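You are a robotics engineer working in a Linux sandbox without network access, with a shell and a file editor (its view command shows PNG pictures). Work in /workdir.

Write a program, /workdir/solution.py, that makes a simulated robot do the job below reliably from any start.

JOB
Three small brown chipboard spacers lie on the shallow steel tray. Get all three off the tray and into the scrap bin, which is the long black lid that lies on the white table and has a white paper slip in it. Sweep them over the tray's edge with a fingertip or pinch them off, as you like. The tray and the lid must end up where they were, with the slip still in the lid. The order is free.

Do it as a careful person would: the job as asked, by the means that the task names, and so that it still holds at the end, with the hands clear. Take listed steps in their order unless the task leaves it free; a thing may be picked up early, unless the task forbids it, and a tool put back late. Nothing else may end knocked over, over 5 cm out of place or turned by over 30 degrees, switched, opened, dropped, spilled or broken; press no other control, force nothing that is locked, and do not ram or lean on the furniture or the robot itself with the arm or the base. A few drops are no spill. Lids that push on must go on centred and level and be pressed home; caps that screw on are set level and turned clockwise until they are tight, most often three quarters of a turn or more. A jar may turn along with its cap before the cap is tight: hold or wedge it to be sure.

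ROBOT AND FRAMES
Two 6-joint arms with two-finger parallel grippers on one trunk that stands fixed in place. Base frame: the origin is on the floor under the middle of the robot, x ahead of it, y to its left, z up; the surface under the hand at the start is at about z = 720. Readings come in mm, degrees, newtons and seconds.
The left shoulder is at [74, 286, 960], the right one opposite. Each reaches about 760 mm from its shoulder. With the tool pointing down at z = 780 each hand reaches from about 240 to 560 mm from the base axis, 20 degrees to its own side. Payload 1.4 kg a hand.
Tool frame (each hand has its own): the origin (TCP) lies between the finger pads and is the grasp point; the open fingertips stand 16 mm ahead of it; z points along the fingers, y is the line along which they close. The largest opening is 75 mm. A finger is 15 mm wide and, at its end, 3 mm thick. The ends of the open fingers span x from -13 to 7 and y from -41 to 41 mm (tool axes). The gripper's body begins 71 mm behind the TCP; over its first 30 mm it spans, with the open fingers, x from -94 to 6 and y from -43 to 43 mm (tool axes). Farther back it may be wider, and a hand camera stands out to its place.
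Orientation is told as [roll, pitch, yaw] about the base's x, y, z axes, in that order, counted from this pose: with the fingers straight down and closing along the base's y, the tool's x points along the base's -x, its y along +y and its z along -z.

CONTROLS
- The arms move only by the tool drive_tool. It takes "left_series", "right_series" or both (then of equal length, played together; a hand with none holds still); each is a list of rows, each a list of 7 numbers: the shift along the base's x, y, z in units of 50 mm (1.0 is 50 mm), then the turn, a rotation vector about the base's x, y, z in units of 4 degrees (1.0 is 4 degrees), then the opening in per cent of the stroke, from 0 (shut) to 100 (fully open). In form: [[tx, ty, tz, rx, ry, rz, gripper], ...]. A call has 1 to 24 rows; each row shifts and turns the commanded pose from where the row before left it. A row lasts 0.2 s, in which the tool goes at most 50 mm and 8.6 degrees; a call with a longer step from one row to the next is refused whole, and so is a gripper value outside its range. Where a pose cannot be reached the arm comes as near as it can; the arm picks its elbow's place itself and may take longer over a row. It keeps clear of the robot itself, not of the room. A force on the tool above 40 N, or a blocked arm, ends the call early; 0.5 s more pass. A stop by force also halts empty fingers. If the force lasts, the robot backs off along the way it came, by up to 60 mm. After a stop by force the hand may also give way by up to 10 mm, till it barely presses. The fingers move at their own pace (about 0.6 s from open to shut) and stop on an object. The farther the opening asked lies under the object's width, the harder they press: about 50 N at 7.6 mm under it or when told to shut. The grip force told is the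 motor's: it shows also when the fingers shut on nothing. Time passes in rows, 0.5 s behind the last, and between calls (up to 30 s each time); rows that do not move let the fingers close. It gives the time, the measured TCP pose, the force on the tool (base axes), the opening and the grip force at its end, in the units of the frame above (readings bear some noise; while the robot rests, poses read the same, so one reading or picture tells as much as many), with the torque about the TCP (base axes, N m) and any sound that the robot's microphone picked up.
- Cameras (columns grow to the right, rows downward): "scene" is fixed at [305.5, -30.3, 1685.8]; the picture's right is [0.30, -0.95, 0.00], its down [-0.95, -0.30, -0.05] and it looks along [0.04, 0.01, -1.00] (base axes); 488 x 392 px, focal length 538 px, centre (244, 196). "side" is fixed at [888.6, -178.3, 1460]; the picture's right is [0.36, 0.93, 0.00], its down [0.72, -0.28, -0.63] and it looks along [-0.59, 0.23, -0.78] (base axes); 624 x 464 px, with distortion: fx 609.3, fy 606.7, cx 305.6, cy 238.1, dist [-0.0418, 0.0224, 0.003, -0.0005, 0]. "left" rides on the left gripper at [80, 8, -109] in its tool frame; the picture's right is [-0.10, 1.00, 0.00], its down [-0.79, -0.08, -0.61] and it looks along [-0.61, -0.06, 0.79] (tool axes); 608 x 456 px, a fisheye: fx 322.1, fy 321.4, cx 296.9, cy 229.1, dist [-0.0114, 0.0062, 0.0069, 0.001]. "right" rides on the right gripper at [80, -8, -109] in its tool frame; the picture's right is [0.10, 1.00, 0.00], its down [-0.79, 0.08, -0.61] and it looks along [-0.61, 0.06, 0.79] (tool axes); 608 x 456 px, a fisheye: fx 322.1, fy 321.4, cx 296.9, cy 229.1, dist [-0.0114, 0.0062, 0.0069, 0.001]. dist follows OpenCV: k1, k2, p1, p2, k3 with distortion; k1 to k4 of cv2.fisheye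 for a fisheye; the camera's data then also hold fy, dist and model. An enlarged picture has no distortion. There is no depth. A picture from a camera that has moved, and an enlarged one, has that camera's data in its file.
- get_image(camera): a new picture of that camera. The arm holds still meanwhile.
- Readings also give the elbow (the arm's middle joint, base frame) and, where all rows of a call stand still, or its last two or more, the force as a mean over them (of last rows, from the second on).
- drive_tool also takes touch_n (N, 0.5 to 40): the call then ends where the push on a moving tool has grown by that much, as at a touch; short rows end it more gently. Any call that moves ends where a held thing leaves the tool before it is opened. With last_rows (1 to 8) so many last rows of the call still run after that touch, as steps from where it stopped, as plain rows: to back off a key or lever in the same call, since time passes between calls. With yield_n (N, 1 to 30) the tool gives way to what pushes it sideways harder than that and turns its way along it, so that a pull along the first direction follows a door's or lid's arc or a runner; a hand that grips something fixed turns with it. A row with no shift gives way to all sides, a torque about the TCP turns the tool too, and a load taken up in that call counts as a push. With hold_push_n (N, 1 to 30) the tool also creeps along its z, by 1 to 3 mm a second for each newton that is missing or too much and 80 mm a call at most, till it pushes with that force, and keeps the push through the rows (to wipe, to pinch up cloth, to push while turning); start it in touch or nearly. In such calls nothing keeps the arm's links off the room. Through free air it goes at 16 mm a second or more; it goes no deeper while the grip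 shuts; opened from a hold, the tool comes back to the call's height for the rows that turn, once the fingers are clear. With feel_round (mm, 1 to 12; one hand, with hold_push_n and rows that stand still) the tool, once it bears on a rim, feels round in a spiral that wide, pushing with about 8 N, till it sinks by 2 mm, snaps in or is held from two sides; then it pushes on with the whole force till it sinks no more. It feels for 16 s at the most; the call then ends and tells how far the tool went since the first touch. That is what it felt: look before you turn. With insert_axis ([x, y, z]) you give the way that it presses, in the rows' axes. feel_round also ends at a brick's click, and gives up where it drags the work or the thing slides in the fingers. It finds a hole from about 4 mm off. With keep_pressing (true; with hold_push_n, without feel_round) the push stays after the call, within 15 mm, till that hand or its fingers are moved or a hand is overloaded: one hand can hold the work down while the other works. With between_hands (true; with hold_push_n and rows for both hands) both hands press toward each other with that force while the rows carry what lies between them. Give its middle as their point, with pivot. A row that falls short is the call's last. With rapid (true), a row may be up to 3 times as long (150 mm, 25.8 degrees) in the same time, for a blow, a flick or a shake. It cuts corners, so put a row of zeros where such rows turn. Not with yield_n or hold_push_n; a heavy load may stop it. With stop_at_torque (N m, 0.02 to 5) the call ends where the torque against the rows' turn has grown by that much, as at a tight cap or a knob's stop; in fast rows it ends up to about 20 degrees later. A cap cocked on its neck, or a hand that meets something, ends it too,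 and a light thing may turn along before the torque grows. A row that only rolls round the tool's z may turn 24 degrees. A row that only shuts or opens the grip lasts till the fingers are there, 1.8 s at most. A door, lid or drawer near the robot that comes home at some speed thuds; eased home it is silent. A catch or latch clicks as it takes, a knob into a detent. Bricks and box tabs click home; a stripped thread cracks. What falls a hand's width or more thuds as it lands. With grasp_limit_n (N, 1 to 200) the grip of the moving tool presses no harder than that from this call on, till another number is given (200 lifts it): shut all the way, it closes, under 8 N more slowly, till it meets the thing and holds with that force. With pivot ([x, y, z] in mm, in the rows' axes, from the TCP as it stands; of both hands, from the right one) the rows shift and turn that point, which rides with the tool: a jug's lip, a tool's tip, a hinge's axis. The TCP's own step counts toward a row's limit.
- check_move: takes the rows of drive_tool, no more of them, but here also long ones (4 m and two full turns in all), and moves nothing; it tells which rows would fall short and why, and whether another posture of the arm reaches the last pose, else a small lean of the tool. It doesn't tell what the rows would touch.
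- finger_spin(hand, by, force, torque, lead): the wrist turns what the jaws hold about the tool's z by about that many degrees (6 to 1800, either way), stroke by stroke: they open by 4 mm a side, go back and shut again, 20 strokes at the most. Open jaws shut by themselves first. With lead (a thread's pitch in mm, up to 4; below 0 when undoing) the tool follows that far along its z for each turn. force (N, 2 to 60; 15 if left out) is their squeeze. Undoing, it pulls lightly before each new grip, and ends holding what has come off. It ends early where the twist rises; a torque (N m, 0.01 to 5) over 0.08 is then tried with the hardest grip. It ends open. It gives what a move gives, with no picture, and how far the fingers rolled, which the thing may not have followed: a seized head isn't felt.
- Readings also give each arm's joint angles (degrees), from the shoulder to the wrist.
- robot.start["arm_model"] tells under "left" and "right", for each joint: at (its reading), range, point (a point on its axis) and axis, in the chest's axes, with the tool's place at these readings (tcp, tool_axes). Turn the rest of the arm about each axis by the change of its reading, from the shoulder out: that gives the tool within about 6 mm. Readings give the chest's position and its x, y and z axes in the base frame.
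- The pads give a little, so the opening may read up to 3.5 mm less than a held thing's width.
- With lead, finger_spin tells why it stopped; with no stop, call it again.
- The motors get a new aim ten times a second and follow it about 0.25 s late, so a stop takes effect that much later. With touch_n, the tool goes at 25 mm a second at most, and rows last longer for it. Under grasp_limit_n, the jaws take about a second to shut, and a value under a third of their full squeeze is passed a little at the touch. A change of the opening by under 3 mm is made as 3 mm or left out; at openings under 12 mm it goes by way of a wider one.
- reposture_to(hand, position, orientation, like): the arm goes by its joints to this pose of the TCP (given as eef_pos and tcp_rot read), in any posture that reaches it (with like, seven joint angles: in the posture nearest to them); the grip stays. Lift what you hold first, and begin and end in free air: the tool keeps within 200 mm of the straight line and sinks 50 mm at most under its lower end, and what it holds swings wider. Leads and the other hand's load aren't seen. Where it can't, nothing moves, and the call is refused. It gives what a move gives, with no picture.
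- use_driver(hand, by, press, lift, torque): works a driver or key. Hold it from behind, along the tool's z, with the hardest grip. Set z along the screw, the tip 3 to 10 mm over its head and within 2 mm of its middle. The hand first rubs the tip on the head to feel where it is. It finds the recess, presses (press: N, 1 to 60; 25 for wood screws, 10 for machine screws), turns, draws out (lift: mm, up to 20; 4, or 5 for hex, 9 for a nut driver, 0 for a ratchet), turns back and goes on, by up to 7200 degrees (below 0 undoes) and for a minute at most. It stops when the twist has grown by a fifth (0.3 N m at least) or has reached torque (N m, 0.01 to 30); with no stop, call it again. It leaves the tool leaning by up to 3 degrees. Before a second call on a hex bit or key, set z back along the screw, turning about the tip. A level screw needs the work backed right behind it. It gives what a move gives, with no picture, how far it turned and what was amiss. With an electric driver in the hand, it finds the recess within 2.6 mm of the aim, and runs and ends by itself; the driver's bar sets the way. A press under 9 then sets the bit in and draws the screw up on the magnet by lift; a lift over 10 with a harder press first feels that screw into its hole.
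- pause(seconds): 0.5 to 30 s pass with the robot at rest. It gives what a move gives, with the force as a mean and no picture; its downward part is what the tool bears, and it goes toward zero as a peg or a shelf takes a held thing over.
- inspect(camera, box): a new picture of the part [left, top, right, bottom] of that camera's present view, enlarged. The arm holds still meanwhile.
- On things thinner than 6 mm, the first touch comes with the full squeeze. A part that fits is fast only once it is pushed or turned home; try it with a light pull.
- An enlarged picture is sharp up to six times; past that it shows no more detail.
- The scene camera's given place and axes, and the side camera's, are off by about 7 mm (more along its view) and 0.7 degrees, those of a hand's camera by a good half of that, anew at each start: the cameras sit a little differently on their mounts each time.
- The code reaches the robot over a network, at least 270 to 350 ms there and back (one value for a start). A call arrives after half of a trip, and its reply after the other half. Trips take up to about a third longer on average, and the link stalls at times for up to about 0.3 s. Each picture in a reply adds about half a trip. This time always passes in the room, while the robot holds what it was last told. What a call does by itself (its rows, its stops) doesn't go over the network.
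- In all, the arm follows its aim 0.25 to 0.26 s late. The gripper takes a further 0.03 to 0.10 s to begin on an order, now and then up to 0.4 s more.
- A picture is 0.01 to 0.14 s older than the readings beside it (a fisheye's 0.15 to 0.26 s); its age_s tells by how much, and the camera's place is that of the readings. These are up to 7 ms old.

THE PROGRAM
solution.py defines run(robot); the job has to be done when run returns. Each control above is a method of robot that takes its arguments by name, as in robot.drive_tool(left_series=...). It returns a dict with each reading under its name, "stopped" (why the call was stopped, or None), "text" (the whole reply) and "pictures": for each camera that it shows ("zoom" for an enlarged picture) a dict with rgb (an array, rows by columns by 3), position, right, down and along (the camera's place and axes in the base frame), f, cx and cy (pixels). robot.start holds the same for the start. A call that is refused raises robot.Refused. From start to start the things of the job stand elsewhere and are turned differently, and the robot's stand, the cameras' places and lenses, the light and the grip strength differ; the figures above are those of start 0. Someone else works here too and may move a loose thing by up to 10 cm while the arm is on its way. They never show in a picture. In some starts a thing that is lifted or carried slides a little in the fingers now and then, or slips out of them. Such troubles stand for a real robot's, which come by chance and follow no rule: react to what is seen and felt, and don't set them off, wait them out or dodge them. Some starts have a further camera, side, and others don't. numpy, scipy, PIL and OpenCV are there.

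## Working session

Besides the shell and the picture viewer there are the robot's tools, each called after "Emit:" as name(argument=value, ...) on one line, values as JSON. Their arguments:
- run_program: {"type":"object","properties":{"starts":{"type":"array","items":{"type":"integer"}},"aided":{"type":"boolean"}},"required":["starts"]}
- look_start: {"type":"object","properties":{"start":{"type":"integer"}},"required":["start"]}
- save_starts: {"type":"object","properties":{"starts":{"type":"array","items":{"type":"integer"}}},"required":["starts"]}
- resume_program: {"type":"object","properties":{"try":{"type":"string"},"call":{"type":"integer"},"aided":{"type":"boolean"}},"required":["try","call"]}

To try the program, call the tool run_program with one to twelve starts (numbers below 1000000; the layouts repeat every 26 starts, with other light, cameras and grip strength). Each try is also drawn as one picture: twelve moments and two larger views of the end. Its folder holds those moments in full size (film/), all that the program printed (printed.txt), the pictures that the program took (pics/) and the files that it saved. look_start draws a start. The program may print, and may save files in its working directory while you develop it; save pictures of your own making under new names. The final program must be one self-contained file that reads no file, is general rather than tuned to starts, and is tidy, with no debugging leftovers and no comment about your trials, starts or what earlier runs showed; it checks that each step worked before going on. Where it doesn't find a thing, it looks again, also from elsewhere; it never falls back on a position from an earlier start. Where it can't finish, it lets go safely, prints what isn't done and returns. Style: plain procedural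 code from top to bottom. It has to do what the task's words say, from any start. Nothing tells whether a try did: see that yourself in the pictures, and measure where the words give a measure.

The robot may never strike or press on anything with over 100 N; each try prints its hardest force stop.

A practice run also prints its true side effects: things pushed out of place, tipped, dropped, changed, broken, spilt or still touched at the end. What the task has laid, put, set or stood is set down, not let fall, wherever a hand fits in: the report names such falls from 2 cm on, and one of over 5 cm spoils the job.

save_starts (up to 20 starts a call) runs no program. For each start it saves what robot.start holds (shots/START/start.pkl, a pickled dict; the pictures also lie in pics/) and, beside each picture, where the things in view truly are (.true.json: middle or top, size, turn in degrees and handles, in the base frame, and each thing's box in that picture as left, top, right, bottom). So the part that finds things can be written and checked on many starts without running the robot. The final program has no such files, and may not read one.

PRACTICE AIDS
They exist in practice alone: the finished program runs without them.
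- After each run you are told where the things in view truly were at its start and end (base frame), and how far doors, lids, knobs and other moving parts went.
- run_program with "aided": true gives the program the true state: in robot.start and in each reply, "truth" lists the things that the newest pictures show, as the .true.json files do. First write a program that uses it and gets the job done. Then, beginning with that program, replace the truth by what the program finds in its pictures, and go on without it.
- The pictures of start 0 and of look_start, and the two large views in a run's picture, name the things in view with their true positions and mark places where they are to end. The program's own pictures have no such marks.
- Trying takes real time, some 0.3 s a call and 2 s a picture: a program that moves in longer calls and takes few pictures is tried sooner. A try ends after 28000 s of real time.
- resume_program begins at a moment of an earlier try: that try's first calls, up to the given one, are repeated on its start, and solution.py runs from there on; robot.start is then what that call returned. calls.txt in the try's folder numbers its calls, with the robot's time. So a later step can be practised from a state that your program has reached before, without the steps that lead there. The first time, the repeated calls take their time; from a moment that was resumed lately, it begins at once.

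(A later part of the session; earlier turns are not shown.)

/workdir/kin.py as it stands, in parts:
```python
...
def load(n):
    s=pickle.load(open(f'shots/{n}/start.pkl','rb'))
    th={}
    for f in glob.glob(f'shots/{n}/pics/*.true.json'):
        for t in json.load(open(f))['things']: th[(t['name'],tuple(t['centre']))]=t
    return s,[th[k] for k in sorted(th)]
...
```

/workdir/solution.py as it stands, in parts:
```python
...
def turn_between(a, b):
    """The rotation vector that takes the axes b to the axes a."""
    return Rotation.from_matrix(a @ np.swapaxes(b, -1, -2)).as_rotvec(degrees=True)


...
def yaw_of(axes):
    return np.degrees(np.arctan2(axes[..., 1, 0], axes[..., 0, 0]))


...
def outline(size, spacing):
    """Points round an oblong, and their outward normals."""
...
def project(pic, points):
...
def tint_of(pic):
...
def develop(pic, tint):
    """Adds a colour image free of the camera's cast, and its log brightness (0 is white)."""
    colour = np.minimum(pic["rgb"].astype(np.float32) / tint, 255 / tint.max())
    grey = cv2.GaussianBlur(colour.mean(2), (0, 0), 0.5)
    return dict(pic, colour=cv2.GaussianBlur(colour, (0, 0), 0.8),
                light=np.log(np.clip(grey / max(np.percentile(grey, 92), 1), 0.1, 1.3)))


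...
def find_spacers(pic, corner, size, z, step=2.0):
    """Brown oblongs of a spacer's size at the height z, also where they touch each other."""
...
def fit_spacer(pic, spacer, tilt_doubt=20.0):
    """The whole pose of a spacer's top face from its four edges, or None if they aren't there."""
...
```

Emit:
run_program(starts=[0,1])

```text
start 0: the program ran to its end; ended at 216 s after 103 calls; force stops 0; side effects: none; picture: runs/007_start0/film.png
truly, at the start (base frame, mm): chipboard offcut middle [545.0, -140.0, 782.0], turned -176.0 degrees; long black lid middle [473.0, 30.0, 748.0], turned -176.0 degrees; chipboard offcut middle [485.0, -144.0, 782.0], turned -176.0 degrees; chipboard offcut middle [426.0, -149.0, 782.0], turned -176.0 degrees; steel glue dish middle [485.0, -144.0, 783.0], turned 94.0 degrees; white paper slip middle [418.0, 89.0, 725.0], its own corners [[440.0, 135.0, 724.0], [390.0, 132.0, 724.0], [396.0, 42.0, 724.0], [446.0, 46.0, 724.0]], 100% lying open; empty tape core middle [450.0, -438.0, 729.0], turned 90.0 degrees
truly, at the end (base frame, mm): chipboard offcut middle [440.0, 38.0, 726.0], turned -156.0 degrees; long black lid middle [474.0, 31.0, 748.0], turned -176.0 degrees; chipboard offcut middle [452.0, -39.0, 726.0], turned -176.0 degrees; chipboard offcut middle [501.0, -35.0, 726.0], turned -178.0 degrees; empty tape core middle [450.0, -438.0, 729.0], turned 90.0 degrees
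0.5 -0.3]
      187.2 right aim [ 543.2 -131.3  778.3] read [545.7, -134.3, 793.3] [-2.7, 2.7, -85.8] tip [ 545.6 -133.   778.5] F [-2.3, -0.9, 2.2] w 37.5 q4 44.0  
      188.5 right aim [ 543.2 -131.3  774.3] read [545.7, -134.2, 793.1] [-2.7, 2.7, -85.8] tip [ 545.6 -132.9  778.3] F [0.6, -0.1, 3.9] w 37.5 q4 44.0  
   touch -1.2
      189.6 right aim [ 543.2 -131.3  777.3] read [546.0, -134.6, 793.4] [-2.6, 2.7, -85.8] tip [ 545.9 -133.3  778.6] F [-3.8, -1.3, 3.0] w 37.5 q4 43.9  
      191.2 right aim [ 543.2 -131.3  777.3] read [547.2, -134.6, 793.4] [-2.4, 2.7, -85.9] tip [ 547.1 -133.3  778.6] F [-5.7, -1.9, 2.3] w 29.5 q4 43.8  
      193.2 right aim [ 543.2 -131.3  846.8] read [539.3, -135.8, 834.4] [-5.5, 2.0, -85.9] tip [ 538.4 -134.8  819.6] F [5.1, -0.1, -2.2] w 29.5 q4 30.5  
   held True [2.9 0.  4.9] [ 0.7 -5.5  0.6] tip [ 0.  -0.2 16. ]
   lay plan 34.5 [441.6  41.2 724. ] [ 12.  24. -52.] [  -3.     7.2 -160.4]
      198.5 right aim [442.7  40.  836.7] read [443.8, 33.3, 845.1] [-2.9, 4.1, -65.7] tip [443.   34.5 830.3] F [-13.1, -8.3, -1.4] w 29.5 q4 41.7  
   hand: tray [7.4 0. ] 0.3
   hand: lid [1.2 1.2] 0.62
      201.4 right aim [441.6  46.6 767.4] read [444.2, 42.2, 778.8] [-3.1, 4.2, -66.1] tip [443.3  43.4 764. ] F [-1.9, -0.5, 1.6] w 29.5 q4 47.1  
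      203.0 right aim [440.   44.4 739.3] read [440.5, 40.4, 748.2] [-4.4, 4.4, -66.3] tip [439.3  41.5 733.5] F [-2.3, -1.6, 1.4] w 29.5 q4 48.1  
      204.6 right aim [440.   44.4 726.9] read [441.4, 41.3, 739.5] [-4.1, 4.5, -66.3] tip [440.2  42.5 724.8] F [-4.8, -3.4, 1.8] w 29.5 q4 48.1  
      205.8 right aim [440.   44.4 722.9] read [441.4, 41.6, 739.0] [-4.1, 4.5, -66.3] tip [440.2  42.8 724.3] F [-5.3, -4.9, 3.7] w 29.5 q4 48.0  
   laid 0.3 [-1.4  1.6  0.3]
      206.9 right aim [440.   44.4 725.9] read [441.9, 41.1, 739.2] [-4.1, 4.5, -66.3] tip [440.7  42.3 724.5] F [-4.1, -3.4, 3.1] w 29.5 q4 48.0  
      208.1 right aim [440.   44.4 725.9] read [440.2, 41.2, 739.5] [-4.4, 4.9, -66.4] tip [438.9  42.4 724.8] F [2.4, 1.3, 2.6] w 39.5 q4 48.4  
      211.1 right aim [440.   44.4 846.7] read [437.1, 39.0, 839.4] [-5.8, 4.6, -66.4] tip [435.5  40.  824.7] F [3.9, 2.3, -0.9] w 39.5 q4 34.6  
      215.2 right aim [ 190. -460. 1000.] read [189.0, -461.3, 1004.2] [0.3, 0.0, 0.5] tip [ 189.6 -460.9  989.4] F [2.7, -0.3, 0.6] w 75.0 q4 106.1  
   lid/tray [478.6  27.8 776. ] 0.6 0.83
   lid/tray [478.6  27.3 776. ] 0.59 0.83
   lid/tray [329.5 324.8 776. ] 0.28 0.26
end (0, 3)

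start 1: the program ran to its end; ended at 163 s after 81 calls; force stops 0; side effects: none; picture: runs/007_start1/film.png
truly, at the start (base frame, mm): chipboard offcut middle [356.0, 263.0, 782.0], turned 3.0 degrees; long black lid middle [425.0, 92.0, 748.0], turned 3.0 degrees; chipboard offcut middle [416.0, 266.0, 782.0], turned 3.0 degrees; chipboard offcut middle [475.0, 270.0, 782.0], turned 3.0 degrees; steel glue dish middle [416.0, 267.0, 783.0], turned -87.0 degrees; white paper slip middle [479.0, 32.0, 725.0], its own corners [[457.0, -14.0, 724.0], [506.0, -11.0, 724.0], [502.0, 79.0, 724.0], [452.0, 76.0, 724.0]], 100% lying open; empty tape core middle [355.0, -320.0, 729.0], turned 90.0 degrees
truly, at the end (base frame, mm): chipboard offcut middle [391.0, 162.0, 726.0], turned 2.0 degrees; long black lid middle [424.0, 92.0, 748.0], turned 3.0 degrees; chipboard offcut middle [441.0, 160.0, 726.0], turned 1.0 degrees; chipboard offcut middle [402.0, 82.0, 726.0], turned 5.0 degrees; empty tape core middle [355.0, -320.0, 729.0], turned 90.0 degrees; steel glue dish middle [419.0, 268.0, 783.0], turned -87.0 degrees
-3.3, -89.6] tip [481.9 269.  779. ] F [0.7, -0.4, 3.9] w 46.2 q4 91.2  
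      133.2 left aim [478.2 268.  785.5] read [480.1, 269.0, 794.6] [2.4, -3.0, -89.6] tip [482.  269.  778.5] F [0.7, -0.6, 5.6] w 46.2 q4 91.3  
   touch -1.4
      134.3 left aim [478.2 268.  788.5] read [480.1, 268.9, 795.0] [2.4, -3.0, -89.6] tip [482.  268.9 778.9] F [-0.3, 0.0, 2.9] w 46.4 q4 91.3  
      136.6 left aim [478.2 268.  788.5] read [478.6, 269.3, 794.7] [2.1, -2.9, -89.5] tip [480.4 269.4 778.6] F [1.2, 0.3, 3.9] w 29.4 q4 91.4  
      138.5 left aim [478.2 268.  848.1] read [473.3, 270.2, 838.2] [0.6, -2.6, -89.5] tip [474.7 270.4 822.1] F [1.0, -0.3, -2.3] w 29.4 q4 87.3  
   held True [-0.9 -0.   5.4] [ 0.3 -1.9  0.1] tip [ 0.   1.3 16. ]
   lay plan 6.8 [400.3  75.9 724. ] [ 12. -24. -52.] [ 1.9  0.3 -0.1]
      144.0 left aim [399.   75.4 838.1] read [397.4, 75.5, 838.8] [1.8, -1.8, -88.6] tip [398.6  75.9 822.7] F [-6.5, 6.1, -0.1] w 29.2 q4 85.3  
   hand: tray [42.4 10. ] 0.01
   hand: lid [0.2 5. ] 0.35
      147.0 left aim [400.7  75.3 776.4] read [400.7, 72.7, 780.0] [2.1, -1.4, -88.6] tip [402.   73.2 763.9] F [-0.8, 1.8, 1.2] w 29.2 q4 88.5  
      148.6 left aim [399.   77.9 748.5] read [398.7, 74.3, 752.7] [2.1, -1.4, -88.5] tip [400.   74.8 736.6] F [-2.5, 1.7, 2.5] w 29.2 q4 90.6  
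      150.3 left aim [399.   77.9 732.9] read [399.3, 73.8, 742.4] [2.2, -1.5, -88.5] tip [400.6  74.3 726.3] F [-1.9, 0.2, 3.7] w 29.2 q4 90.7  
      151.6 left aim [399.   77.9 728.9] read [399.4, 74.2, 740.7] [2.2, -1.5, -88.5] tip [400.7  74.7 724.6] F [-1.5, 1.1, 6.3] w 29.2 q4 90.8  
      152.9 left aim [399.   77.9 724.9] read [399.4, 74.3, 740.4] [2.3, -1.4, -88.5] tip [400.8  74.8 724.3] F [-3.3, 1.9, 6.4] w 29.2 q4 90.8  
   laid 0.3 [ 0.5 -1.1  0.3]
      154.0 left aim [399.   77.9 727.9] read [399.7, 74.5, 740.7] [2.3, -1.4, -88.5] tip [401.1  75.  724.6] F [-3.2, 2.5, 6.1] w 29.2 q4 90.8  
      155.2 left aim [399.   77.9 727.9] read [400.1, 74.2, 739.9] [2.3, -1.5, -88.5] tip [401.5  74.7 723.8] F [-1.9, 0.8, 5.9] w 39.1 q4 90.8  
      158.3 left aim [399.   77.9 848.1] read [394.2, 79.6, 838.3] [0.6, 0.0, -88.6] tip [395.1  80.5 822.2] F [-0.1, -0.1, -2.1] w 39.1 q4 84.2  
      161.8 left aim [ 190.  460. 1000.] read [185.5, 459.5, 998.4] [0.5, 0.0, 0.0] tip [184.9 461.8 982.4] F [-2.8, -3.2, -1.9] w 75.0 q4 108.5  
   lid/tray [439.   92.5 776. ] 0.86 0.93
   lid/tray [442.3  16.  776. ] 0.6 0.37
   lid/tray [438.8  93.1 776. ] 0.85 0.93
end (0, 3)
```

View /workdir/runs/007_start0/film.png

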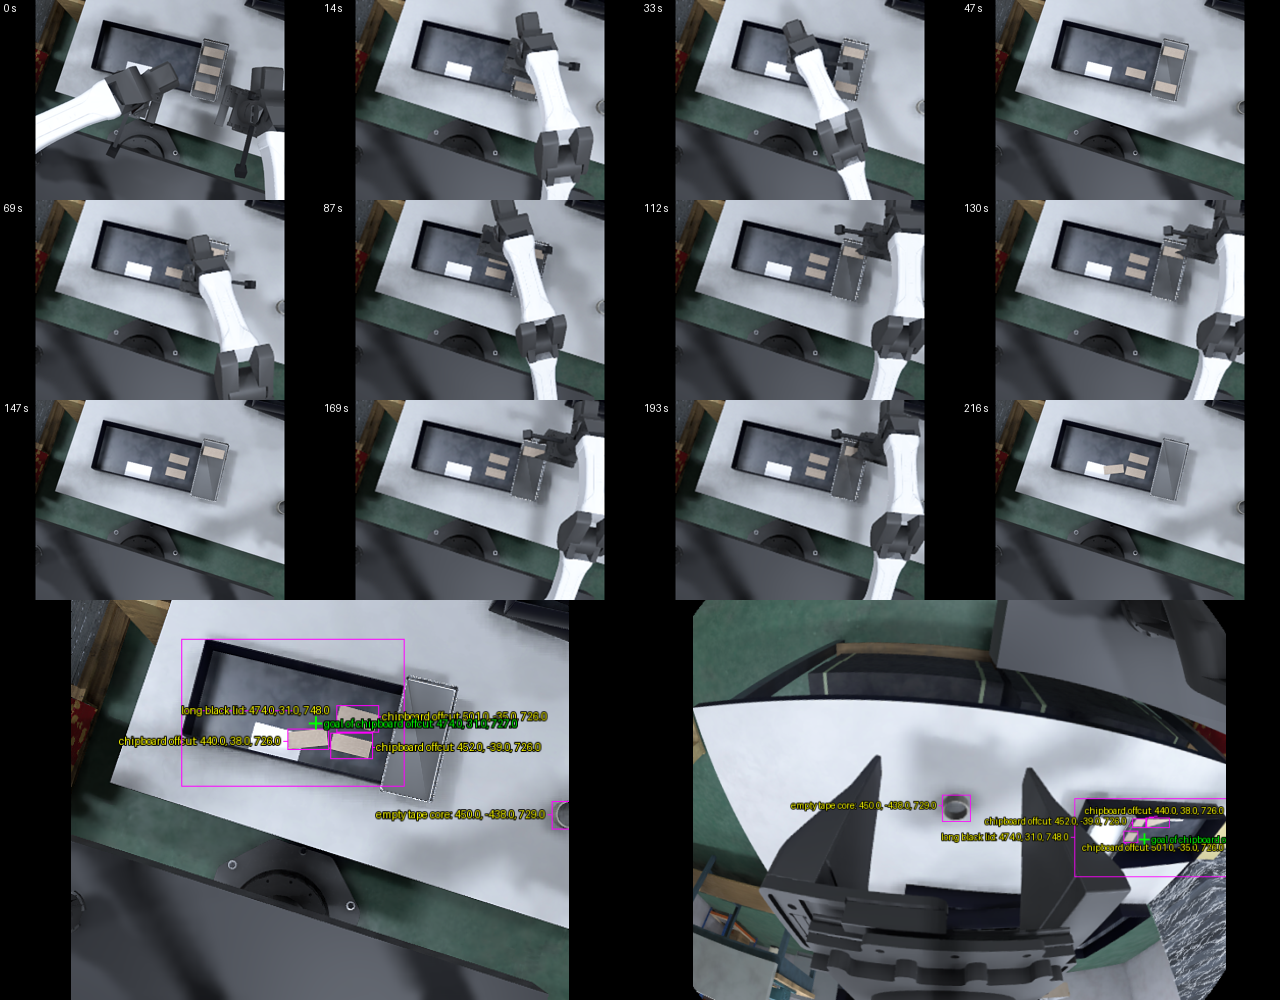

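```bash
cd /workdir && cut -c1-230 runs/007_start0/printed.txt; ls runs/007_start0 runs/007_start0/pics | head -80
```

```text
      3.0 left aim [ 190.  460. 1000.] read [188.5, 461.0, 1002.1] [0.2, 0.3, -0.1] tip [188.4 461.1 986.1] F [-2.5, -4.7, -4.5] w 75.0 q4 106.8  
      5.3 right aim [ 190. -460. 1000.] read [188.1, -458.0, 998.4] [0.1, 0.4, -0.2] tip [ 188.  -458.   982.4] F [-2.4, 3.0, -4.0] w 75.0 q4 107.8  
   lid/tray [477.1  27.6 776. ] 0.59 0.87
   lid/tray [477.2  23.5 776. ] 0.59 0.87
   lid/tray [477.6  26.8 776. ] 0.52 0.49
survey lid [477.1  27.6 776. ] tray [ 489.5 -143.2  790. ] slip True todo [ 430.7 -148.2  784. ] [ 488.6 -142.4  784. ] [ 548.5 -138.6  784. ] done
   option right [ 488.6 -142.4  784. ] 92 4.1 3.6
   option right [ 488.6 -142.4  784. ] -88 5.6 13.9
      13.9 right aim [ 488.6 -142.4  838. ] read [488.8, -145.3, 841.9] [-0.1, -0.1, 91.4] tip [ 488.8 -145.3  825.9] F [-10.1, -4.6, -1.4] w 54.0 q4 64.2  
   sighted [ 486.6 -151.4  784. ] off [-2.1 -9.   0. ] tilt [ 2.5 -1.5  0. ] rise -1.3
   hand: tray [1.2 0.6] 0.92
   hand: lid [6.2 3.8] 0.22
   grip plan 2.1 0.0 0.0 54.0
      17.0 right aim [ 486.4 -148.6  810.4] read [488.9, -148.7, 816.1] [1.4, 1.9, 94.6] tip [ 489.  -148.6  798.8] F [-0.7, -0.2, 2.3] w 54.0 q4 64.8  
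   off [ 2.9 -2.3 18.6] twist [-0.4 -0.4 -0. ]
      19.5 right aim [ 486.4 -148.6  788.8] read [489.5, -148.2, 796.9] [1.3, 1.9, 94.6] tip [ 489.6 -148.1  779.6] F [-1.0, 0.2, 2.6] w 54.0 q4 66.5  
      20.8 right aim [ 486.4 -148.6  784.8] read [489.4, -148.0, 796.7] [1.2, 1.9, 94.7] tip [ 489.5 -147.9  779.4] F [1.2, 0.2, 4.2] w 54.0 q4 66.5  
   touch -0.8
      21.8 right aim [ 486.4 -148.6  787.8] read [489.5, -148.1, 796.9] [1.2, 1.9, 94.7] tip [ 489.6 -148.   779.6] F [0.2, -1.3, 3.5] w 54.0 q4 66.5  
      24.5 right aim [ 486.4 -148.6  787.8] read [489.1, -148.5, 796.8] [1.4, 2.4, 95.0] tip [ 489.2 -148.5  779.5] F [1.3, 0.1, 3.9] w 29.5 q4 66.4  
      26.5 right aim [ 486.4 -148.6  849.3] read [483.5, -150.7, 840.8] [2.9, 3.0, 95.1] tip [ 483.2 -150.9  823.5] F [2.2, 0.8, -2.0] w 29.2 q4 61.2  
   held True [-4.6  0.   5. ] [ 0.4 -1.5  0.1] tip [ 0.   0.2 16. ]
   lay plan 5.2 [455.5 -43.3 724. ] [-60.  24. -52.] [-1.4 -0.5 -0.1]
      30.6 right aim [455.6 -42.8 839.3] read [455.7, -43.7, 843.5] [1.4, 3.4, 94.7] tip [455.6 -44.  826.2] F [-9.0, -7.9, -1.2] w 29.2 q4 41.2  
   hand: tray [1.2 0. ] 0.36
   hand: lid [1.2 0.6] 0.45
      33.3 right aim [455.4 -42.  774. ] read [458.1, -41.9, 781.7] [0.8, 3.5, 94.7] tip [458.2 -42.2 764.4] F [-0.1, 0.6, 1.5] w 29.2 q4 49.8  
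      34.9 right aim [452.9 -42.9 745.6] read [454.7, -44.6, 751.2] [1.7, 4.3, 94.6] tip [454.5 -45.2 733.9] F [-7.1, -5.3, 1.6] w 29.2 q4 51.1  
      36.6 right aim [452.9 -42.9 732.7] read [455.2, -43.6, 743.3] [1.7, 4.3, 94.7] tip [455.  -44.2 726. ] F [-3.7, -2.8, 3.1] w 29.2 q4 50.8  
      37.8 right aim [452.9 -42.9 728.7] read [455.4, -43.5, 743.0] [1.6, 4.3, 94.7] tip [455.3 -44.1 725.7] F [-0.9, -1.4, 6.7] w 29.2 q4 50.9  
   laid 1.7 [-0.2 -0.8  1.7]
      38.9 right aim [452.9 -42.9 731.7] read [455.5, -43.3, 743.2] [1.6, 4.3, 94.7] tip [455.4 -43.9 725.9] F [-2.0, -2.1, 2.7] w 29.2 q4 50.9  
      40.2 right aim [452.9 -42.9 731.7] read [455.9, -43.2, 741.9] [1.4, 4.1, 94.7] tip [455.8 -43.7 724.6] F [-3.5, -2.7, 3.2] w 39.2 q4 51.1  
      43.1 right aim [452.9 -42.9 849.3] read [451.6, -47.1, 842.9] [2.8, 5.1, 94.8] tip [451.1 -47.9 825.7] F [7.9, 6.4, -1.0] w 39.2 q4 38.9  
      46.7 right aim [ 190. -460. 1000.] read [186.8, -457.2, 1000.7] [-0.5, 0.2, -0.2] tip [ 187.2 -456.4  983.4] F [-2.7, 5.1, -3.7] w 75.0 q4 107.9  
   lid/tray [477.3  27.6 776. ] 0.6 0.85
   lid/tray [477.4  23.5 776. ] 0.6 0.83
   lid/tray [476.7  25.4 776. ] 0.51 0.48
survey lid [477.3  27.6 776. ] tray [ 489.6 -142.   790. ] slip True todo [ 430.8 -148.2  784. ] [ 548.6 -138.6  784. ] done [455.  -40.7 728. ]
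   option right [ 430.8 -148.2  784. ] -84 8.1 35.2
   option right [ 430.8 -148.2  784. ] 96 8.3 16.6
   option right [ 548.6 -138.6  784. ] -88 11.6 35.2
   option right [ 548.6 -138.6  784. ] 92 23.9 16.6
      57.3 right aim [ 431.  -148.2  839.3] read [429.4, -148.1, 844.8] [1.7, 2.1, 95.6] tip [ 429.2 -148.1  827.5] F [-5.9, -3.8, -0.2] w 45.0 q4 83.9  
   sighted [ 428.1 -157.2  784. ] off [-2.7 -9.   0. ] tilt [ 2.5 -1.6  0. ] rise -1.7
   hand: tray [3.5 0.6] 0.91
   hand: lid [1.2 0.6] 0.41
   grip plan 12.0 0.0 0.0 42.0
      60.5 right aim [ 430.  -157.3  809.2] read [431.0, -154.8, 815.9] [1.2, 2.2, 95.2] tip [ 431.  -154.8  798.2] F [-1.1, -0.6, 1.8] w 42.0 q4 87.8  
   off [ 3.7 -2.6 18.5] twist [-0.5 -0.2  0.9]
      63.0 right aim [ 430.  -157.3  787.6] read [432.1, -154.4, 796.4] [1.1, 2.1, 95.2] tip [ 432.1 -154.3  778.7] F [0.4, 2.5, 2.6] w 42.0 q4 89.0  
      64.3 right aim [ 430.  -157.3  783.6] read [432.1, -154.4, 796.2] [1.1, 2.1, 95.2] tip [ 432.1 -154.3  778.5] F [2.1, 1.5, 5.8] w 42.0 q4 89.1  
   touch -1.1
      65.3 right aim [ 430.  -157.3  786.6] read [432.1, -154.5, 796.4] [1.1, 2.1, 95.2] tip [ 432.1 -154.4  778.7] F [1.3, 0.9, 3.2] w 42.0 q4 89.1  
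      67.2 right aim [ 430.  -157.3  786.6] read [431.7, -154.8, 796.2] [1.3, 2.2, 95.3] tip [ 431.6 -154.8  778.5] F [1.8, 1.3, 2.9] w 29.5 q4 89.1  
      69.2 right aim [ 430.  -157.3  849.7] read [426.6, -157.7, 844.0] [2.8, 2.8, 95.4] tip [ 426.1 -157.9  826.3] F [0.2, 0.0, -3.3] w 29.2 q4 84.6  
   held True [-5.1 -0.   5.2] [ 0.1 -1.1  0.1] tip [ 0.  0. 16.]
   lay plan 16.7 [504.3 -41.6 733.8] [-60.  -24.  -42.2] [14.8  1.2 -0.1]
      73.5 right aim [504.6 -45.7 839.2] read [503.3, -52.1, 839.6] [2.5, -11.5, 94.3] tip [502.8 -48.3 822.4] F [-8.0, -4.0, -0.6] w 29.2 q4 30.1  
   hand: tray [11.5  0. ] 0.27
   hand: lid [11.2  0.6] 0.33
      76.1 right aim [505.9 -39.3 787.5] read [509.3, -41.4, 796.2] [0.3, -13.5, 94.3] tip [509.3 -37.  779.1] F [-6.6, -4.8, 0.4] w 29.2 q4 42.2  
      78.0 right aim [501.2 -43.7 754.3] read [504.7, -43.9, 762.6] [1.8, -12.8, 94.0] tip [504.4 -39.7 745.5] F [-0.4, -1.2, 1.6] w 29.2 q4 44.5  
      79.6 right aim [501.2 -43.7 739.7] read [505.3, -44.0, 748.8] [1.7, -12.8, 94.0] tip [505.  -39.8 731.7] F [0.5, -0.3, 1.8] w 29.2 q4 45.6  
      80.9 right aim [501.2 -43.7 735.7] read [504.9, -44.1, 747.1] [1.8, -12.7, 94.0] tip [504.6 -40.  730. ] F [-6.0, -3.8, 2.2] w 29.2 q4 45.5  
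      82.2 right aim [501.2 -43.7 731.7] read [504.9, -43.9, 746.9] [1.8, -12.8, 94.0] tip [504.6 -39.7 729.8] F [1.7, 0.2, 3.9] w 29.2 q4 45.7  
   laid -4.1 [ 0.3  1.9 -4.1]
      83.2 right aim [501.2 -43.7 734.7] read [505.1, -43.9, 747.1] [1.7, -12.8, 94.0] tip [504.8 -39.7 730. ] F [-1.5, -1.2, 2.6] w 29.2 q4 45.6  
      84.5 right aim [501.2 -43.7 734.7] read [503.6, -44.8, 742.9] [2.2, -12.6, 93.9] tip [503.2 -40.7 725.7] F [-3.1, -2.4, 2.7] w 39.2 q4 45.5  
      87.3 right aim [501.2 -43.7 849.2] read [496.9, -49.0, 833.7] [4.9, -11.2, 93.4] tip [495.8 -45.3 816.5] F [6.4, 3.7, -2.0] w 39.2 q4 23.5  
      91.0 right aim [ 190. -460. 1000.] read [191.0, -458.8, 998.7] [0.0, -0.4, -0.2] tip [ 191.6 -458.1  981. ] F [-2.7, 4.1, -4.9] w 75.0 q4 107.6  
   lid/tray [477.5  27.8 776. ] 0.6 0.84
   lid/tray [477.5  27.2 776. ] 0.59 0.82
   lid/tray [577.  326.9 776. ] 0.25 0.26
survey lid [477.5  27.8 776. ] tray [ 490.1 -141.7  790. ] slip True todo [ 548.9 -138.3  784. ] done [455.3 -40.4 728. ] [504.5 -36.3 728. ]
   option right [ 548.9 -138.3  784. ] -84 14.6 35.9
   option right [ 548.9 -138.3  784. ] 96 27.4 30.4
      99.3 right aim [ 548.9 -139.5  839.7] read [548.6, -142.5, 840.5] [-2.5, 1.4, -84.0] tip [ 548.3 -141.5  822.8] F [-7.8, -0.4, -1.0] w 45.0 q4 31.1  
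FAILED sight
      103.8 right aim [ 190. -460. 1000.] read [190.0, -457.1, 996.2] [0.5, 0.8, -0.1] tip [ 190.2 -456.2  978.5] F [1.5, 0.1, -2.6] w 75.0 q4 107.9  
   lid/tray [477.3  27.6 776. ] 0.6 0.85
   lid/tray [477.1  27.3 776. ] 0.6 0.84
   lid/tray [476.7  25.4 776. ] 0.51 0.48
survey lid [477.3  27.6 776. ] tray [ 489.6 -142.   790. ] slip True todo [ 548.6 -138.6  784. ] done [455.  -40.7 728. ] [504.2 -36.6 728. ]
   option right [ 548.6 -138.6  784. ] -84 15.0 35.6
   option right [ 548.6 -138.6  784. ] 96 27.6 30.3
      112.2 right aim [ 548.7 -139.7  839.7] read [550.0, -144.0, 841.5] [-2.6, 1.3, -84.0] tip [ 549.7 -143.   823.8] F [9.5, 1.8, 0.3] w 45.0 q4 29.1  
   sighted [ 539.3 -136.9  784. ] off [-9.3  1.7  0. ] tilt [ 2.3 -3.9  0.1] rise 8.2
   hand: tray [3.5 1.2] 0.69
   hand: lid [5.  1.9] 0.34
   grip plan 10.8 0.0 4.0 50.0
      115.7 right aim [ 538.1 -133.7  802.9] read [539.4, -136.4, 806.7] [-3.2, 2.0, -85.5] tip [ 539.6 -135.3  798.9] F [4.3, -0.3, 0.9] w 50.0 q4 45.1  
FAILED pinch
      117.9 right aim [ 538.1 -133.7  839.8] read [535.7, -137.0, 830.2] [-4.9, 1.7, -85.6] tip [ 535.4 -136.   822.4] F [-2.5, -1.1, -2.1] w 50.0 q4 38.3  
      121.3 right aim [ 190. -460. 1000.] read [189.0, -461.4, 996.7] [0.1, 0.4, -0.2] tip [ 190.  -460.7  988.9] F [1.0, -1.1, -1.4] w 75.0 q4 107.7  
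   lid/tray [477.5  27.8 776. ] 0.6 0.84
   lid/tray [477.5  27.2 776. ] 0.59 0.82
   lid/tray [577.1 327.1 776. ] 0.25 0.26
survey lid [477.5  27.8 776. ] tray [ 490.1 -141.7  790. ] slip True todo [ 548.9 -138.3  784. ] done [455.3 -40.4 728. ] [504.5 -36.3 728. ]
   option right [ 548.9 -138.3  784. ] -84 22.8 41.2
   option right [ 548.9 -138.3  784. ] 96 49.7 32.4
      129.6 right aim [ 549.2 -141.7  829.5] read [547.0, -144.8, 832.9] [-4.7, 9.6, -84.6] tip [ 546.6 -141.6  825.4] F [-8.0, -1.7, -0.2] w 45.0 q4 31.3  
FAILED sight
      134.1 right aim [ 190. -460. 1000.] read [190.7, -462.2, 999.5] [0.5, 0.5, 0.0] tip [ 191.7 -461.4  991.7] F [0.3, 0.8, -1.3] w 75.0 q4 106.4  
   lid/tray [477.3  27.6 776. ] 0.59 0.85
   lid/tray [477.1  27.3 776. ] 0.59 0.84
   lid/tray [476.6  26.6 776. ] 0.51 0.48
survey lid [477.3  27.6 776. ] tray [ 489.6 -142.   790. ] slip True todo [ 548.6 -138.6  784. ] done [455.  -40.7 728. ] [504.2 -36.6 728. ]
   option right [ 548.6 -138.6  784. ] -84 23.1 41.0
   option right [ 548.6 -138.6  784. ] 96 48.4 32.1
      142.5 right aim [ 549.  -141.9  829.5] read [545.8, -145.0, 833.0] [-4.4, 9.6, -84.5] tip [ 545.4 -141.8  825.5] F [-4.1, -1.3, 0.7] w 45.0 q4 34.1  
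FAILED sight
      146.9 right aim [ 190. -460. 1000.] read [190.7, -459.2, 996.1] [0.8, 0.5, 0.0] tip [ 191.7 -458.3  988.4] F [0.7, 0.6, -3.1] w 75.0 q4 107.5  
   lid/tray [477.3  27.6 776. ] 0.6 0.85
   lid/tray [477.1  27.3 776. ] 0.59 0.84
   lid/tray [476.7  25.4 776. ] 0.51 0.48
survey lid [477.3  27.6 776. ] tray [ 489.6 -142.   790. ] slip True todo [ 548.6 -138.6  784. ] done [455.  -40.7 728. ] [504.2 -36.6 728. ]
   option right [ 548.6 -138.6  784. ] -84 23.1 41.0
   option right [ 548.6 -138.6  784. ] 96 48.4 32.1
      155.2 right aim [ 549.  -141.9  829.5] read [546.2, -148.8, 831.8] [-4.8, 9.7, -84.3] tip [ 545.7 -145.6  824.3] F [-4.9, -1.2, -0.5] w 45.0 q4 32.5  
FAILED sight
      159.8 right aim [ 190. -460. 1000.] read [190.1, -462.3, 1000.8] [0.6, 0.3, 0.4] tip [ 191.1 -461.5  993.1] F [1.4, -2.3, -0.3] w 75.0 q4 106.2  
   lid/tray [477.5  27.8 776. ] 0.6 0.84
   lid/tray [477.5  27.2 776. ] 0.59 0.82
   lid/tray [577.1 326.7 776. ] 0.26 0.25
survey lid [477.5  27.8 776. ] tray [ 490.1 -141.7  790. ] slip True todo [ 548.9 -138.3  784. ] done [455.3 -40.4 728. ] [504.5 -36.3 728. ]
   option right [ 548.9 -138.3  784. ] -84 22.8 41.2
   option right [ 548.9 -138.3  784. ] 96 49.7 32.4
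      168.2 right aim [ 549.2 -141.7  829.5] read [545.6, -147.0, 833.8] [-4.6, 9.5, -84.5] tip [ 545.2 -143.9  826.3] F [-9.8, -2.0, -0.9] w 45.0 q4 33.9  
FAILED sight
      172.7 right aim [ 190. -460. 1000.] read [189.1, -462.3, 1001.5] [0.7, 0.2, 0.1] tip [ 190.1 -461.4  993.8] F [-0.4, 1.2, -3.3] w 75.0 q4 106.2  
   lid/tray [477.3  27.6 776. ] 0.6 0.85
   lid/tray [477.1  27.2 776. ] 0.6 0.83
   lid/tray [476.6  26.6 776. ] 0.51 0.47
survey lid [477.3  27.6 776. ] tray [ 489.6 -142.   790. ] slip True todo [ 548.6 -138.6  784. ] done [455.  -40.7 728. ] [504.2 -36.6 728. ]
   option right [ 548.6 -138.6  784. ] -84 23.1 41.0
   option right [ 548.6 -138.6  784. ] 96 48.4 32.1
      181.3 right aim [ 549.  -141.9  829.5] read [551.8, -146.1, 841.3] [-2.5, 9.8, -84.0] tip [ 551.9 -142.8  833.8] F [-6.0, -1.5, 1.8] w 47.8 q4 33.8  
   sighted [ 546.  -134.4  784. ] off [-2.6  4.2  0. ] tilt [ 2.1 -2.3  0. ] rise 1.2
   hand: tray [6.2 0.6] 0.95
   hand: lid [1.2 0.6] 0.39
   grip plan 26.7 0.0 4.0 38.0
      184.7 right aim [ 543.2 -131.3  799.9] read [547.0, -133.7, 813.0] [-2.5, 2.7, -85.8] tip [ 546.9 -132.4  798.2] F [-0.3, -0.1, 2.2] w 37.8 q4 40.4  
   off [-2.8  1.3 18.6] twist [-0.2  0.5 -0.3]
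      187.2 right aim [ 543.2 -131.3  778.3] read [545.7, -134.3, 793.3] [-2.7, 2.7, -85.8] tip [ 545.6 -133.   778.5] F [-2.3, -0.9, 2.2] w 37.5 q4 44.0  
      188.5 right aim [ 543.2 -131.3  774.3] read [545.7, -134.2, 793.1] [-2.7, 2.7, -85.8] tip [ 545.6 -132.9  778.3] F [0.6, -0.1, 3.9] w 37.5 q4 44.0  
   touch -1.2
      189.6 right aim [ 543.2 -131.3  777.3] read [546.0, -134.6, 793.4] [-2.6, 2.7, -85.8] tip [ 545.9 -133.3  778.6] F [-3.8, -1.3, 3.0] w 37.5 q4 43.9  
      191.2 right aim [ 543.2 -131.3  777.3] read [547.2, -134.6, 793.4] [-2.4, 2.7, -85.9] tip [ 547.1 -133.3  778.6] F [-5.7, -1.9, 2.3] w 29.5 q4 43.8  
      193.2 right aim [ 543.2 -131.3  846.8] read [539.3, -135.8, 834.4] [-5.5, 2.0, -85.9] tip [ 538.4 -134.8  819.6] F [5.1, -0.1, -2.2] w 29.5 q4 30.5  
   held True [2.9 0.  4.9] [ 0.7 -5.5  0.6] tip [ 0.  -0.2 16. ]
   lay plan 34.5 [441.6  41.2 724. ] [ 12.  24. -52.] [  -3.     7.2 -160.4]
      198.5 right aim [442.7  40.  836.7] read [443.8, 33.3, 845.1] [-2.9, 4.1, -65.7] tip [443.   34.5 830.3] F [-13.1, -8.3, -1.4] w 29.5 q4 41.7  
   hand: tray [7.4 0. ] 0.3
   hand: lid [1.2 1.2] 0.62
      201.4 right aim [441.6  46.6 767.4] read [444.2, 42.2, 778.8] [-3.1, 4.2, -66.1] tip [443.3  43.4 764. ] F [-1.9, -0.5, 1.6] w 29.5 q4 47.1  
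      203.0 right aim [440.   44.4 739.3] read [440.5, 40.4, 748.2] [-4.4, 4.4, -66.3] tip [439.3  41.5 733.5] F [-2.3, -1.6, 1.4] w 29.5 q4 48.1  
      204.6 right aim [440.   44.4 726.9] read [441.4, 41.3, 739.5] [-4.1, 4.5, -66.3] tip [440.2  42.5 724.8] F [-4.8, -3.4, 1.8] w 29.5 q4 48.1  
      205.8 right aim [440.   44.4 722.9] read [441.4, 41.6, 739.0] [-4.1, 4.5, -66.3] tip [440.2  42.8 724.3] F [-5.3, -4.9, 3.7] w 29.5 q4 48.0  
   laid 0.3 [-1.4  1.6  0.3]
      206.9 right aim [440.   44.4 725.9] read [441.9, 41.1, 739.2] [-4.1, 4.5, -66.3] tip [440.7  42.3 724.5] F [-4.1, -3.4, 3.1] w 29.5 q4 48.0  
      208.1 right aim [440.   44.4 725.9] read [440.2, 41.2, 739.5] [-4.4, 4.9, -66.4] tip [438.9  42.4 724.8] F [2.4, 1.3, 2.6] w 39.5 q4 48.4  
      211.1 right aim [440.   44.4 846.7] read [437.1, 39.0, 839.4] [-5.8, 4.6, -66.4] tip [435.5  40.  824.7] F [3.9, 2.3, -0.9] w 39.5 q4 34.6  
      215.2 right aim [ 190. -460. 1000.] read [189.0, -461.3, 1004.2] [0.3, 0.0, 0.5] tip [ 189.6 -460.9  989.4] F [2.7, -0.3, 0.6] w 75.0 q4 106.1  
   lid/tray [478.6  27.8 776. ] 0.6 0.83
   lid/tray [478.6  27.3 776. ] 0.59 0.83
   lid/tray [329.5 324.8 776. ] 0.28 0.26
end (0, 3)
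runs/007_start0:
calls.txt
film
film.png
pics
printed.txt
solution.py

runs/007_start0/pics:
000_left.json
000_left.png
000_right.json
000_right.png
000_scene.json
000_scene.png
000_side.json
000_side.png
004_scene.json
004_scene.png
007_right.json
007_right.png
008_zoom.json
008_zoom.png
010_zoom.json
010_zoom.png
018_zoom.json
018_zoom.png
020_right.json
020_right.png
032_scene.json
032_scene.png
035_right.json
035_right.png
036_zoom.json
036_zoom.png
038_zoom.json
038_zoom.png
046_zoom.json
046_zoom.png
048_right.json
048_right.png
061_scene.json
061_scene.png
064_right.json
064_right.png
065_zoom.json
065_zoom.png
067_scene.json
067_scene.png
070_right.json
070_right.png
071_zoom.json
071_zoom.png
073_zoom.json
073_zoom.png
077_scene.json
077_scene.png
080_right.json
080_right.png
081_zoom.json
081_zoom.png
083_scene.json
083_scene.png
086_right.json
086_right.png
087_zoom.json
087_zoom.png
089_scene.json
089_scene.png
092_right.json
092_right.png
093_zoom.json
093_zoom.png
095_scene.json
095_scene.png
097_right.json
097_right.png
098_zoom.json
098_zoom.png
101_scene.json
```

```bash
cd /workdir && cat mont.py; cat kin.py | head -40; cat runs/007_start0/pics/065_zoom.json; python3 - <<'E'
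from PIL import Image
import glob
fs=['064_right','065_zoom','071_zoom','073_zoom','081_zoom','098_zoom']
ims=[Image.open(f'runs/007_start0/pics/{f}.png').convert('RGB') for f in fs]
W=608;H=500
M=Image.new('RGB',(W*3,H*2))
for i,im in enumerate(ims):
    im.thumbnail((W,H)); M.paste(im,((i%3)*W,(i//3)*H))
M.save('view/m.png')
E
```

```text
import pickle,sys,cv2,numpy as np
def mont(cam,ns,out,cols=4):
    ims=[]
    for n in ns:
        s=pickle.load(open(f'shots/{n}/start.pkl','rb'))
        im=np.ascontiguousarray(s['pictures'][cam]['rgb'][:,:,::-1])
        cv2.putText(im,str(n),(5,20),0,0.7,(0,255,255),2)
        ims.append(im)
    while len(ims)%cols: ims.append(ims[0]*0)
    cv2.imwrite(out,np.vstack([np.hstack(ims[i:i+cols]) for i in range(0,len(ims),cols)]))
if __name__=='__main__':
    mont('scene',range(0,12),'view/m1.png')
    mont('scene',range(12,26),'view/m2.png')
    s=pickle.load(open('shots/0/start.pkl','rb'))
    cv2.imwrite('view/s0.png',cv2.resize(s['pictures']['side']['rgb'][170:464,130:540,::-1],None,fx=3,fy=3,interpolation=cv2.INTER_CUBIC))
import pickle,json,glob,numpy as np
from scipy.spatial.transform import Rotation as Rot
from scipy.optimize import least_squares
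R0=np.diag([-1.,1,-1])
def load(n):
    s=pickle.load(open(f'shots/{n}/start.pkl','rb'))
    th={}
    for f in glob.glob(f'shots/{n}/pics/*.true.json'):
        for t in json.load(open(f))['things']: th[(t['name'],tuple(t['centre']))]=t
    return s,[th[k] for k in sorted(th)]
def fk(m,q):
    p=np.array(m['tcp'],float);R=np.array(m['tool_axes']).T
    for i in range(6,-1,-1):
        r=Rot.from_rotvec(np.array(m['axis'][i])*np.radians(q[i]-m['at'][i])).as_matrix()
        c=np.array(m['point'][i]);p=c+r@(p-c);R=r@R
    return p+[0,0,960],R
def ik(m,p,R):
    idx=[0,1,3,4,5,6]
    lo=np.array(m['range'])[idx,0];hi=np.array(m['range'])[idx,1]
    def f(x):
        q=np.zeros(7);q[idx]=x
        a,b=fk(m,q)
        return np.r_[a-p,Rot.from_matrix(b@R.T).as_rotvec()*300]
    best=None
    for d in (0,90,-90):
        x=np.array(m['at'])[idx];x[5]=d
        r=least_squares(f,np.clip(x,lo+1,hi-1),bounds=(lo,hi))
        if best is None or r.cost<best.cost-1e-3:best=r
        if best.cost<.1:break
    return best.x,np.linalg.norm(best.fun)
if __name__=='__main__':
  for n in range(26):
    s,th=load(n)
    sp=[t for t in th if 'chip' in t['name']]
    print(n)
    for h in('left','right'):
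        m=s['arm_model'][h]
        for flip in(0,180):
            out=[]
            for t in sp:
{"position": [539.3, -65.7, 951.3], "right": [0.9787, 0.2029, -0.0311], "down": [0.182, -0.7875, 0.5889], "along": [0.0949, -0.582, -0.8076], "f": 1171.2, "cx": 369.2, "cy": 659.1, "age_s": 0.235}
```

View /workdir/view/m.png

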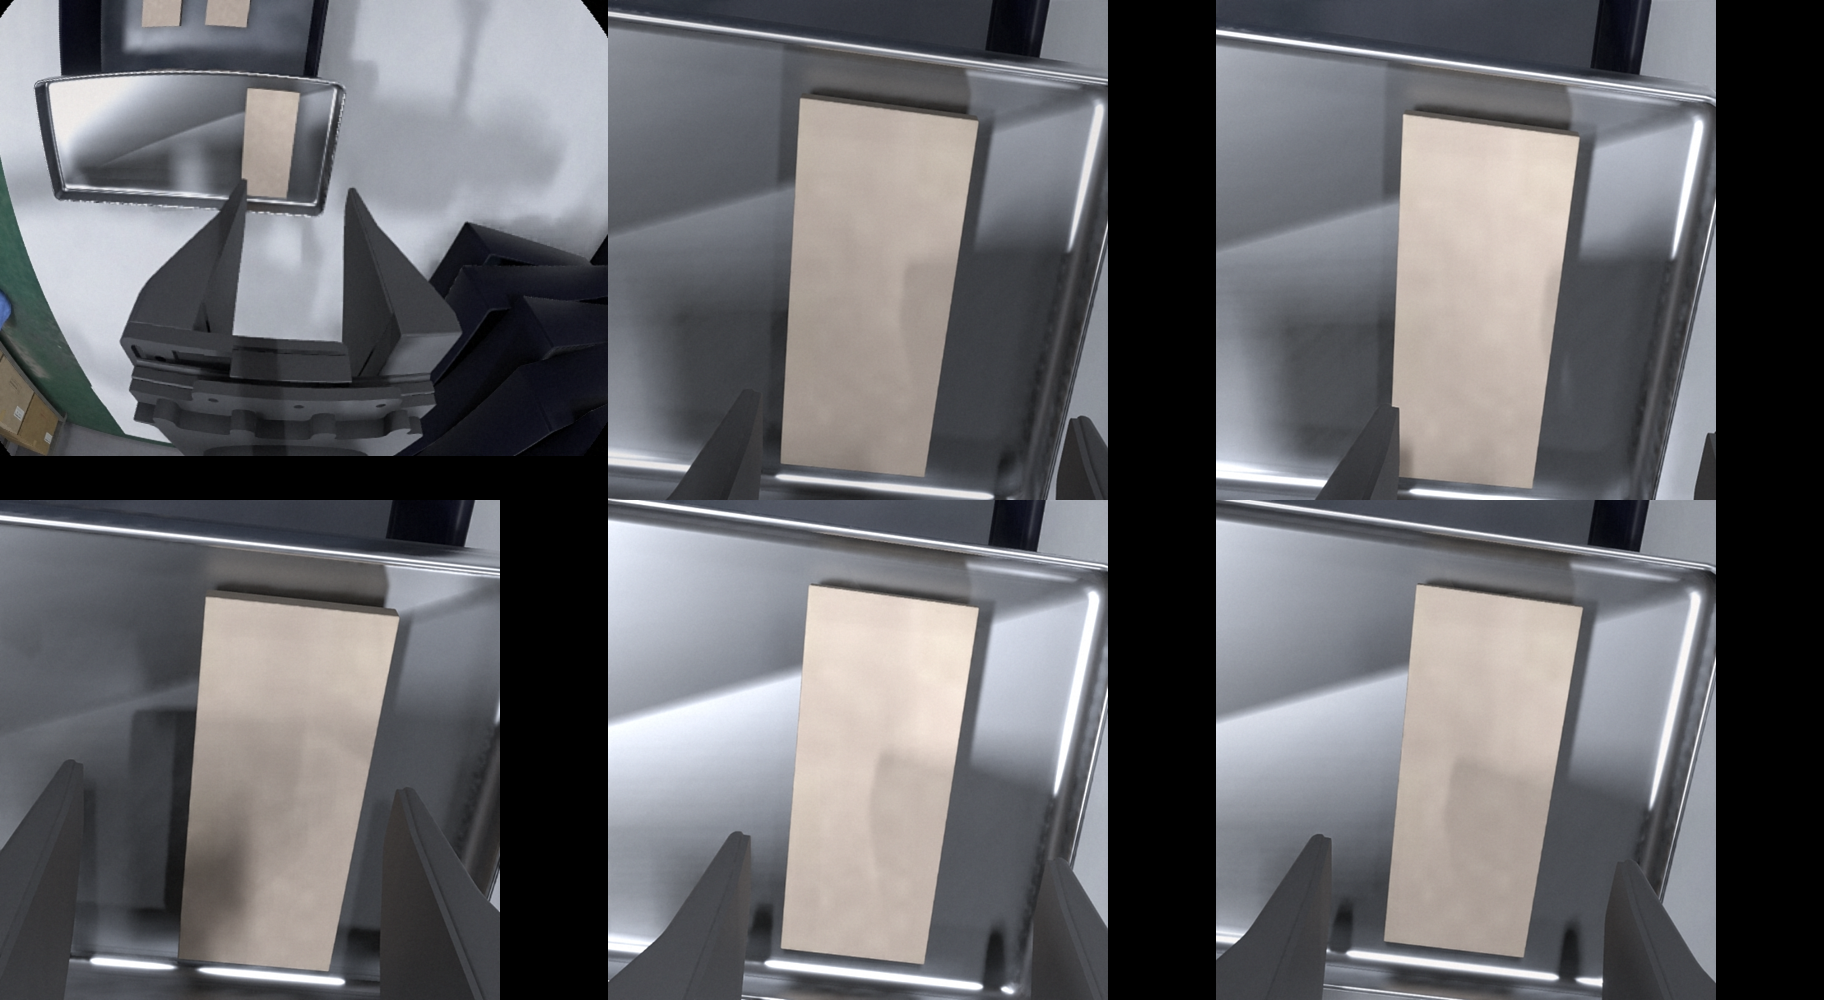

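```bash
cd /workdir && cat > rp.py <<'E'
import json,numpy as np,cv2,importlib,sys
from PIL import Image
import solution as S
def pic(run,name):
    d=json.load(open(f'runs/{run}/pics/{name}.json'))
    for k in('position','right','down','along'): d[k]=np.array(d[k])
    d['rgb']=np.array(Image.open(f'runs/{run}/pics/{name}.png').convert('RGB'))
    return d
def draw(p,things,size,col=(0,255,0),im=None):
    im=p['rgb'][:,:,::-1].copy() if im is None else im
    for c,a in things:
        for u in S.project(p,c+S.outline(size,2.5)[0]@a.T):
            cv2.circle(im,(int(round(u[0]*4)),int(round(u[1]*4))),3,col,-1,cv2.LINE_AA,2)
    return im
E
cat > t8.py <<'E'
from rp import *
np.set_printoptions(precision=1,suppress=True)
run='007_start0'
tint=S.tint_of(pic(run,'000_right'))
ims=[]
for w,z in(('064_right','065_zoom'),('070_right','071_zoom'),('080_right','081_zoom')):
    p=S.develop(pic(run,w),tint); q=S.develop(pic(run,z),tint)
    near=S.find_spacers(p,np.array([440,-250.]),(220,220),784.)
    print([(c,S.yaw_of(a)) for c,a in near])
    s=near[0]
    f=S.fit_spacer(p,s,8.0)
    print('wide',f and (f[0],S.turn_between(f[1],s[1])))
    g=S.fit_spacer(q,f)
    print('zoom',g and (g[0],S.turn_between(g[1],s[1])))
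    im=draw(q,[s],S.SPACER,(255,0,0)); draw(q,[f],S.SPACER,(0,255,0),im)
    if g: draw(q,[g],S.SPACER,(0,0,255),im)
    ims.append(cv2.resize(im,(608,608)))
cv2.imwrite('view/m.png',np.hstack(ims))
E
python3 t8.py
```

```text
[(array([ 534., -134.,  784.]), np.float64(96.00000000000001))]
wide (array([ 532.9, -139.1,  771.1]), array([-2.2,  4.5, -1.5]))
zoom None
[(array([ 530., -134.,  784.]), np.float64(96.00000000000001))]
wide (array([ 528.5, -140.7,  767.7]), array([-2.2,  4. , -1.5]))
zoom (array([ 534.9, -139.5,  776.5]), array([-2.3,  3.9, -1.5]))
[(array([ 534., -134.,  784.]), np.float64(96.00000000000001))]
wide (array([ 533., -138.,  772.]), array([-2.4,  3.2, -1.2]))
zoom None
```

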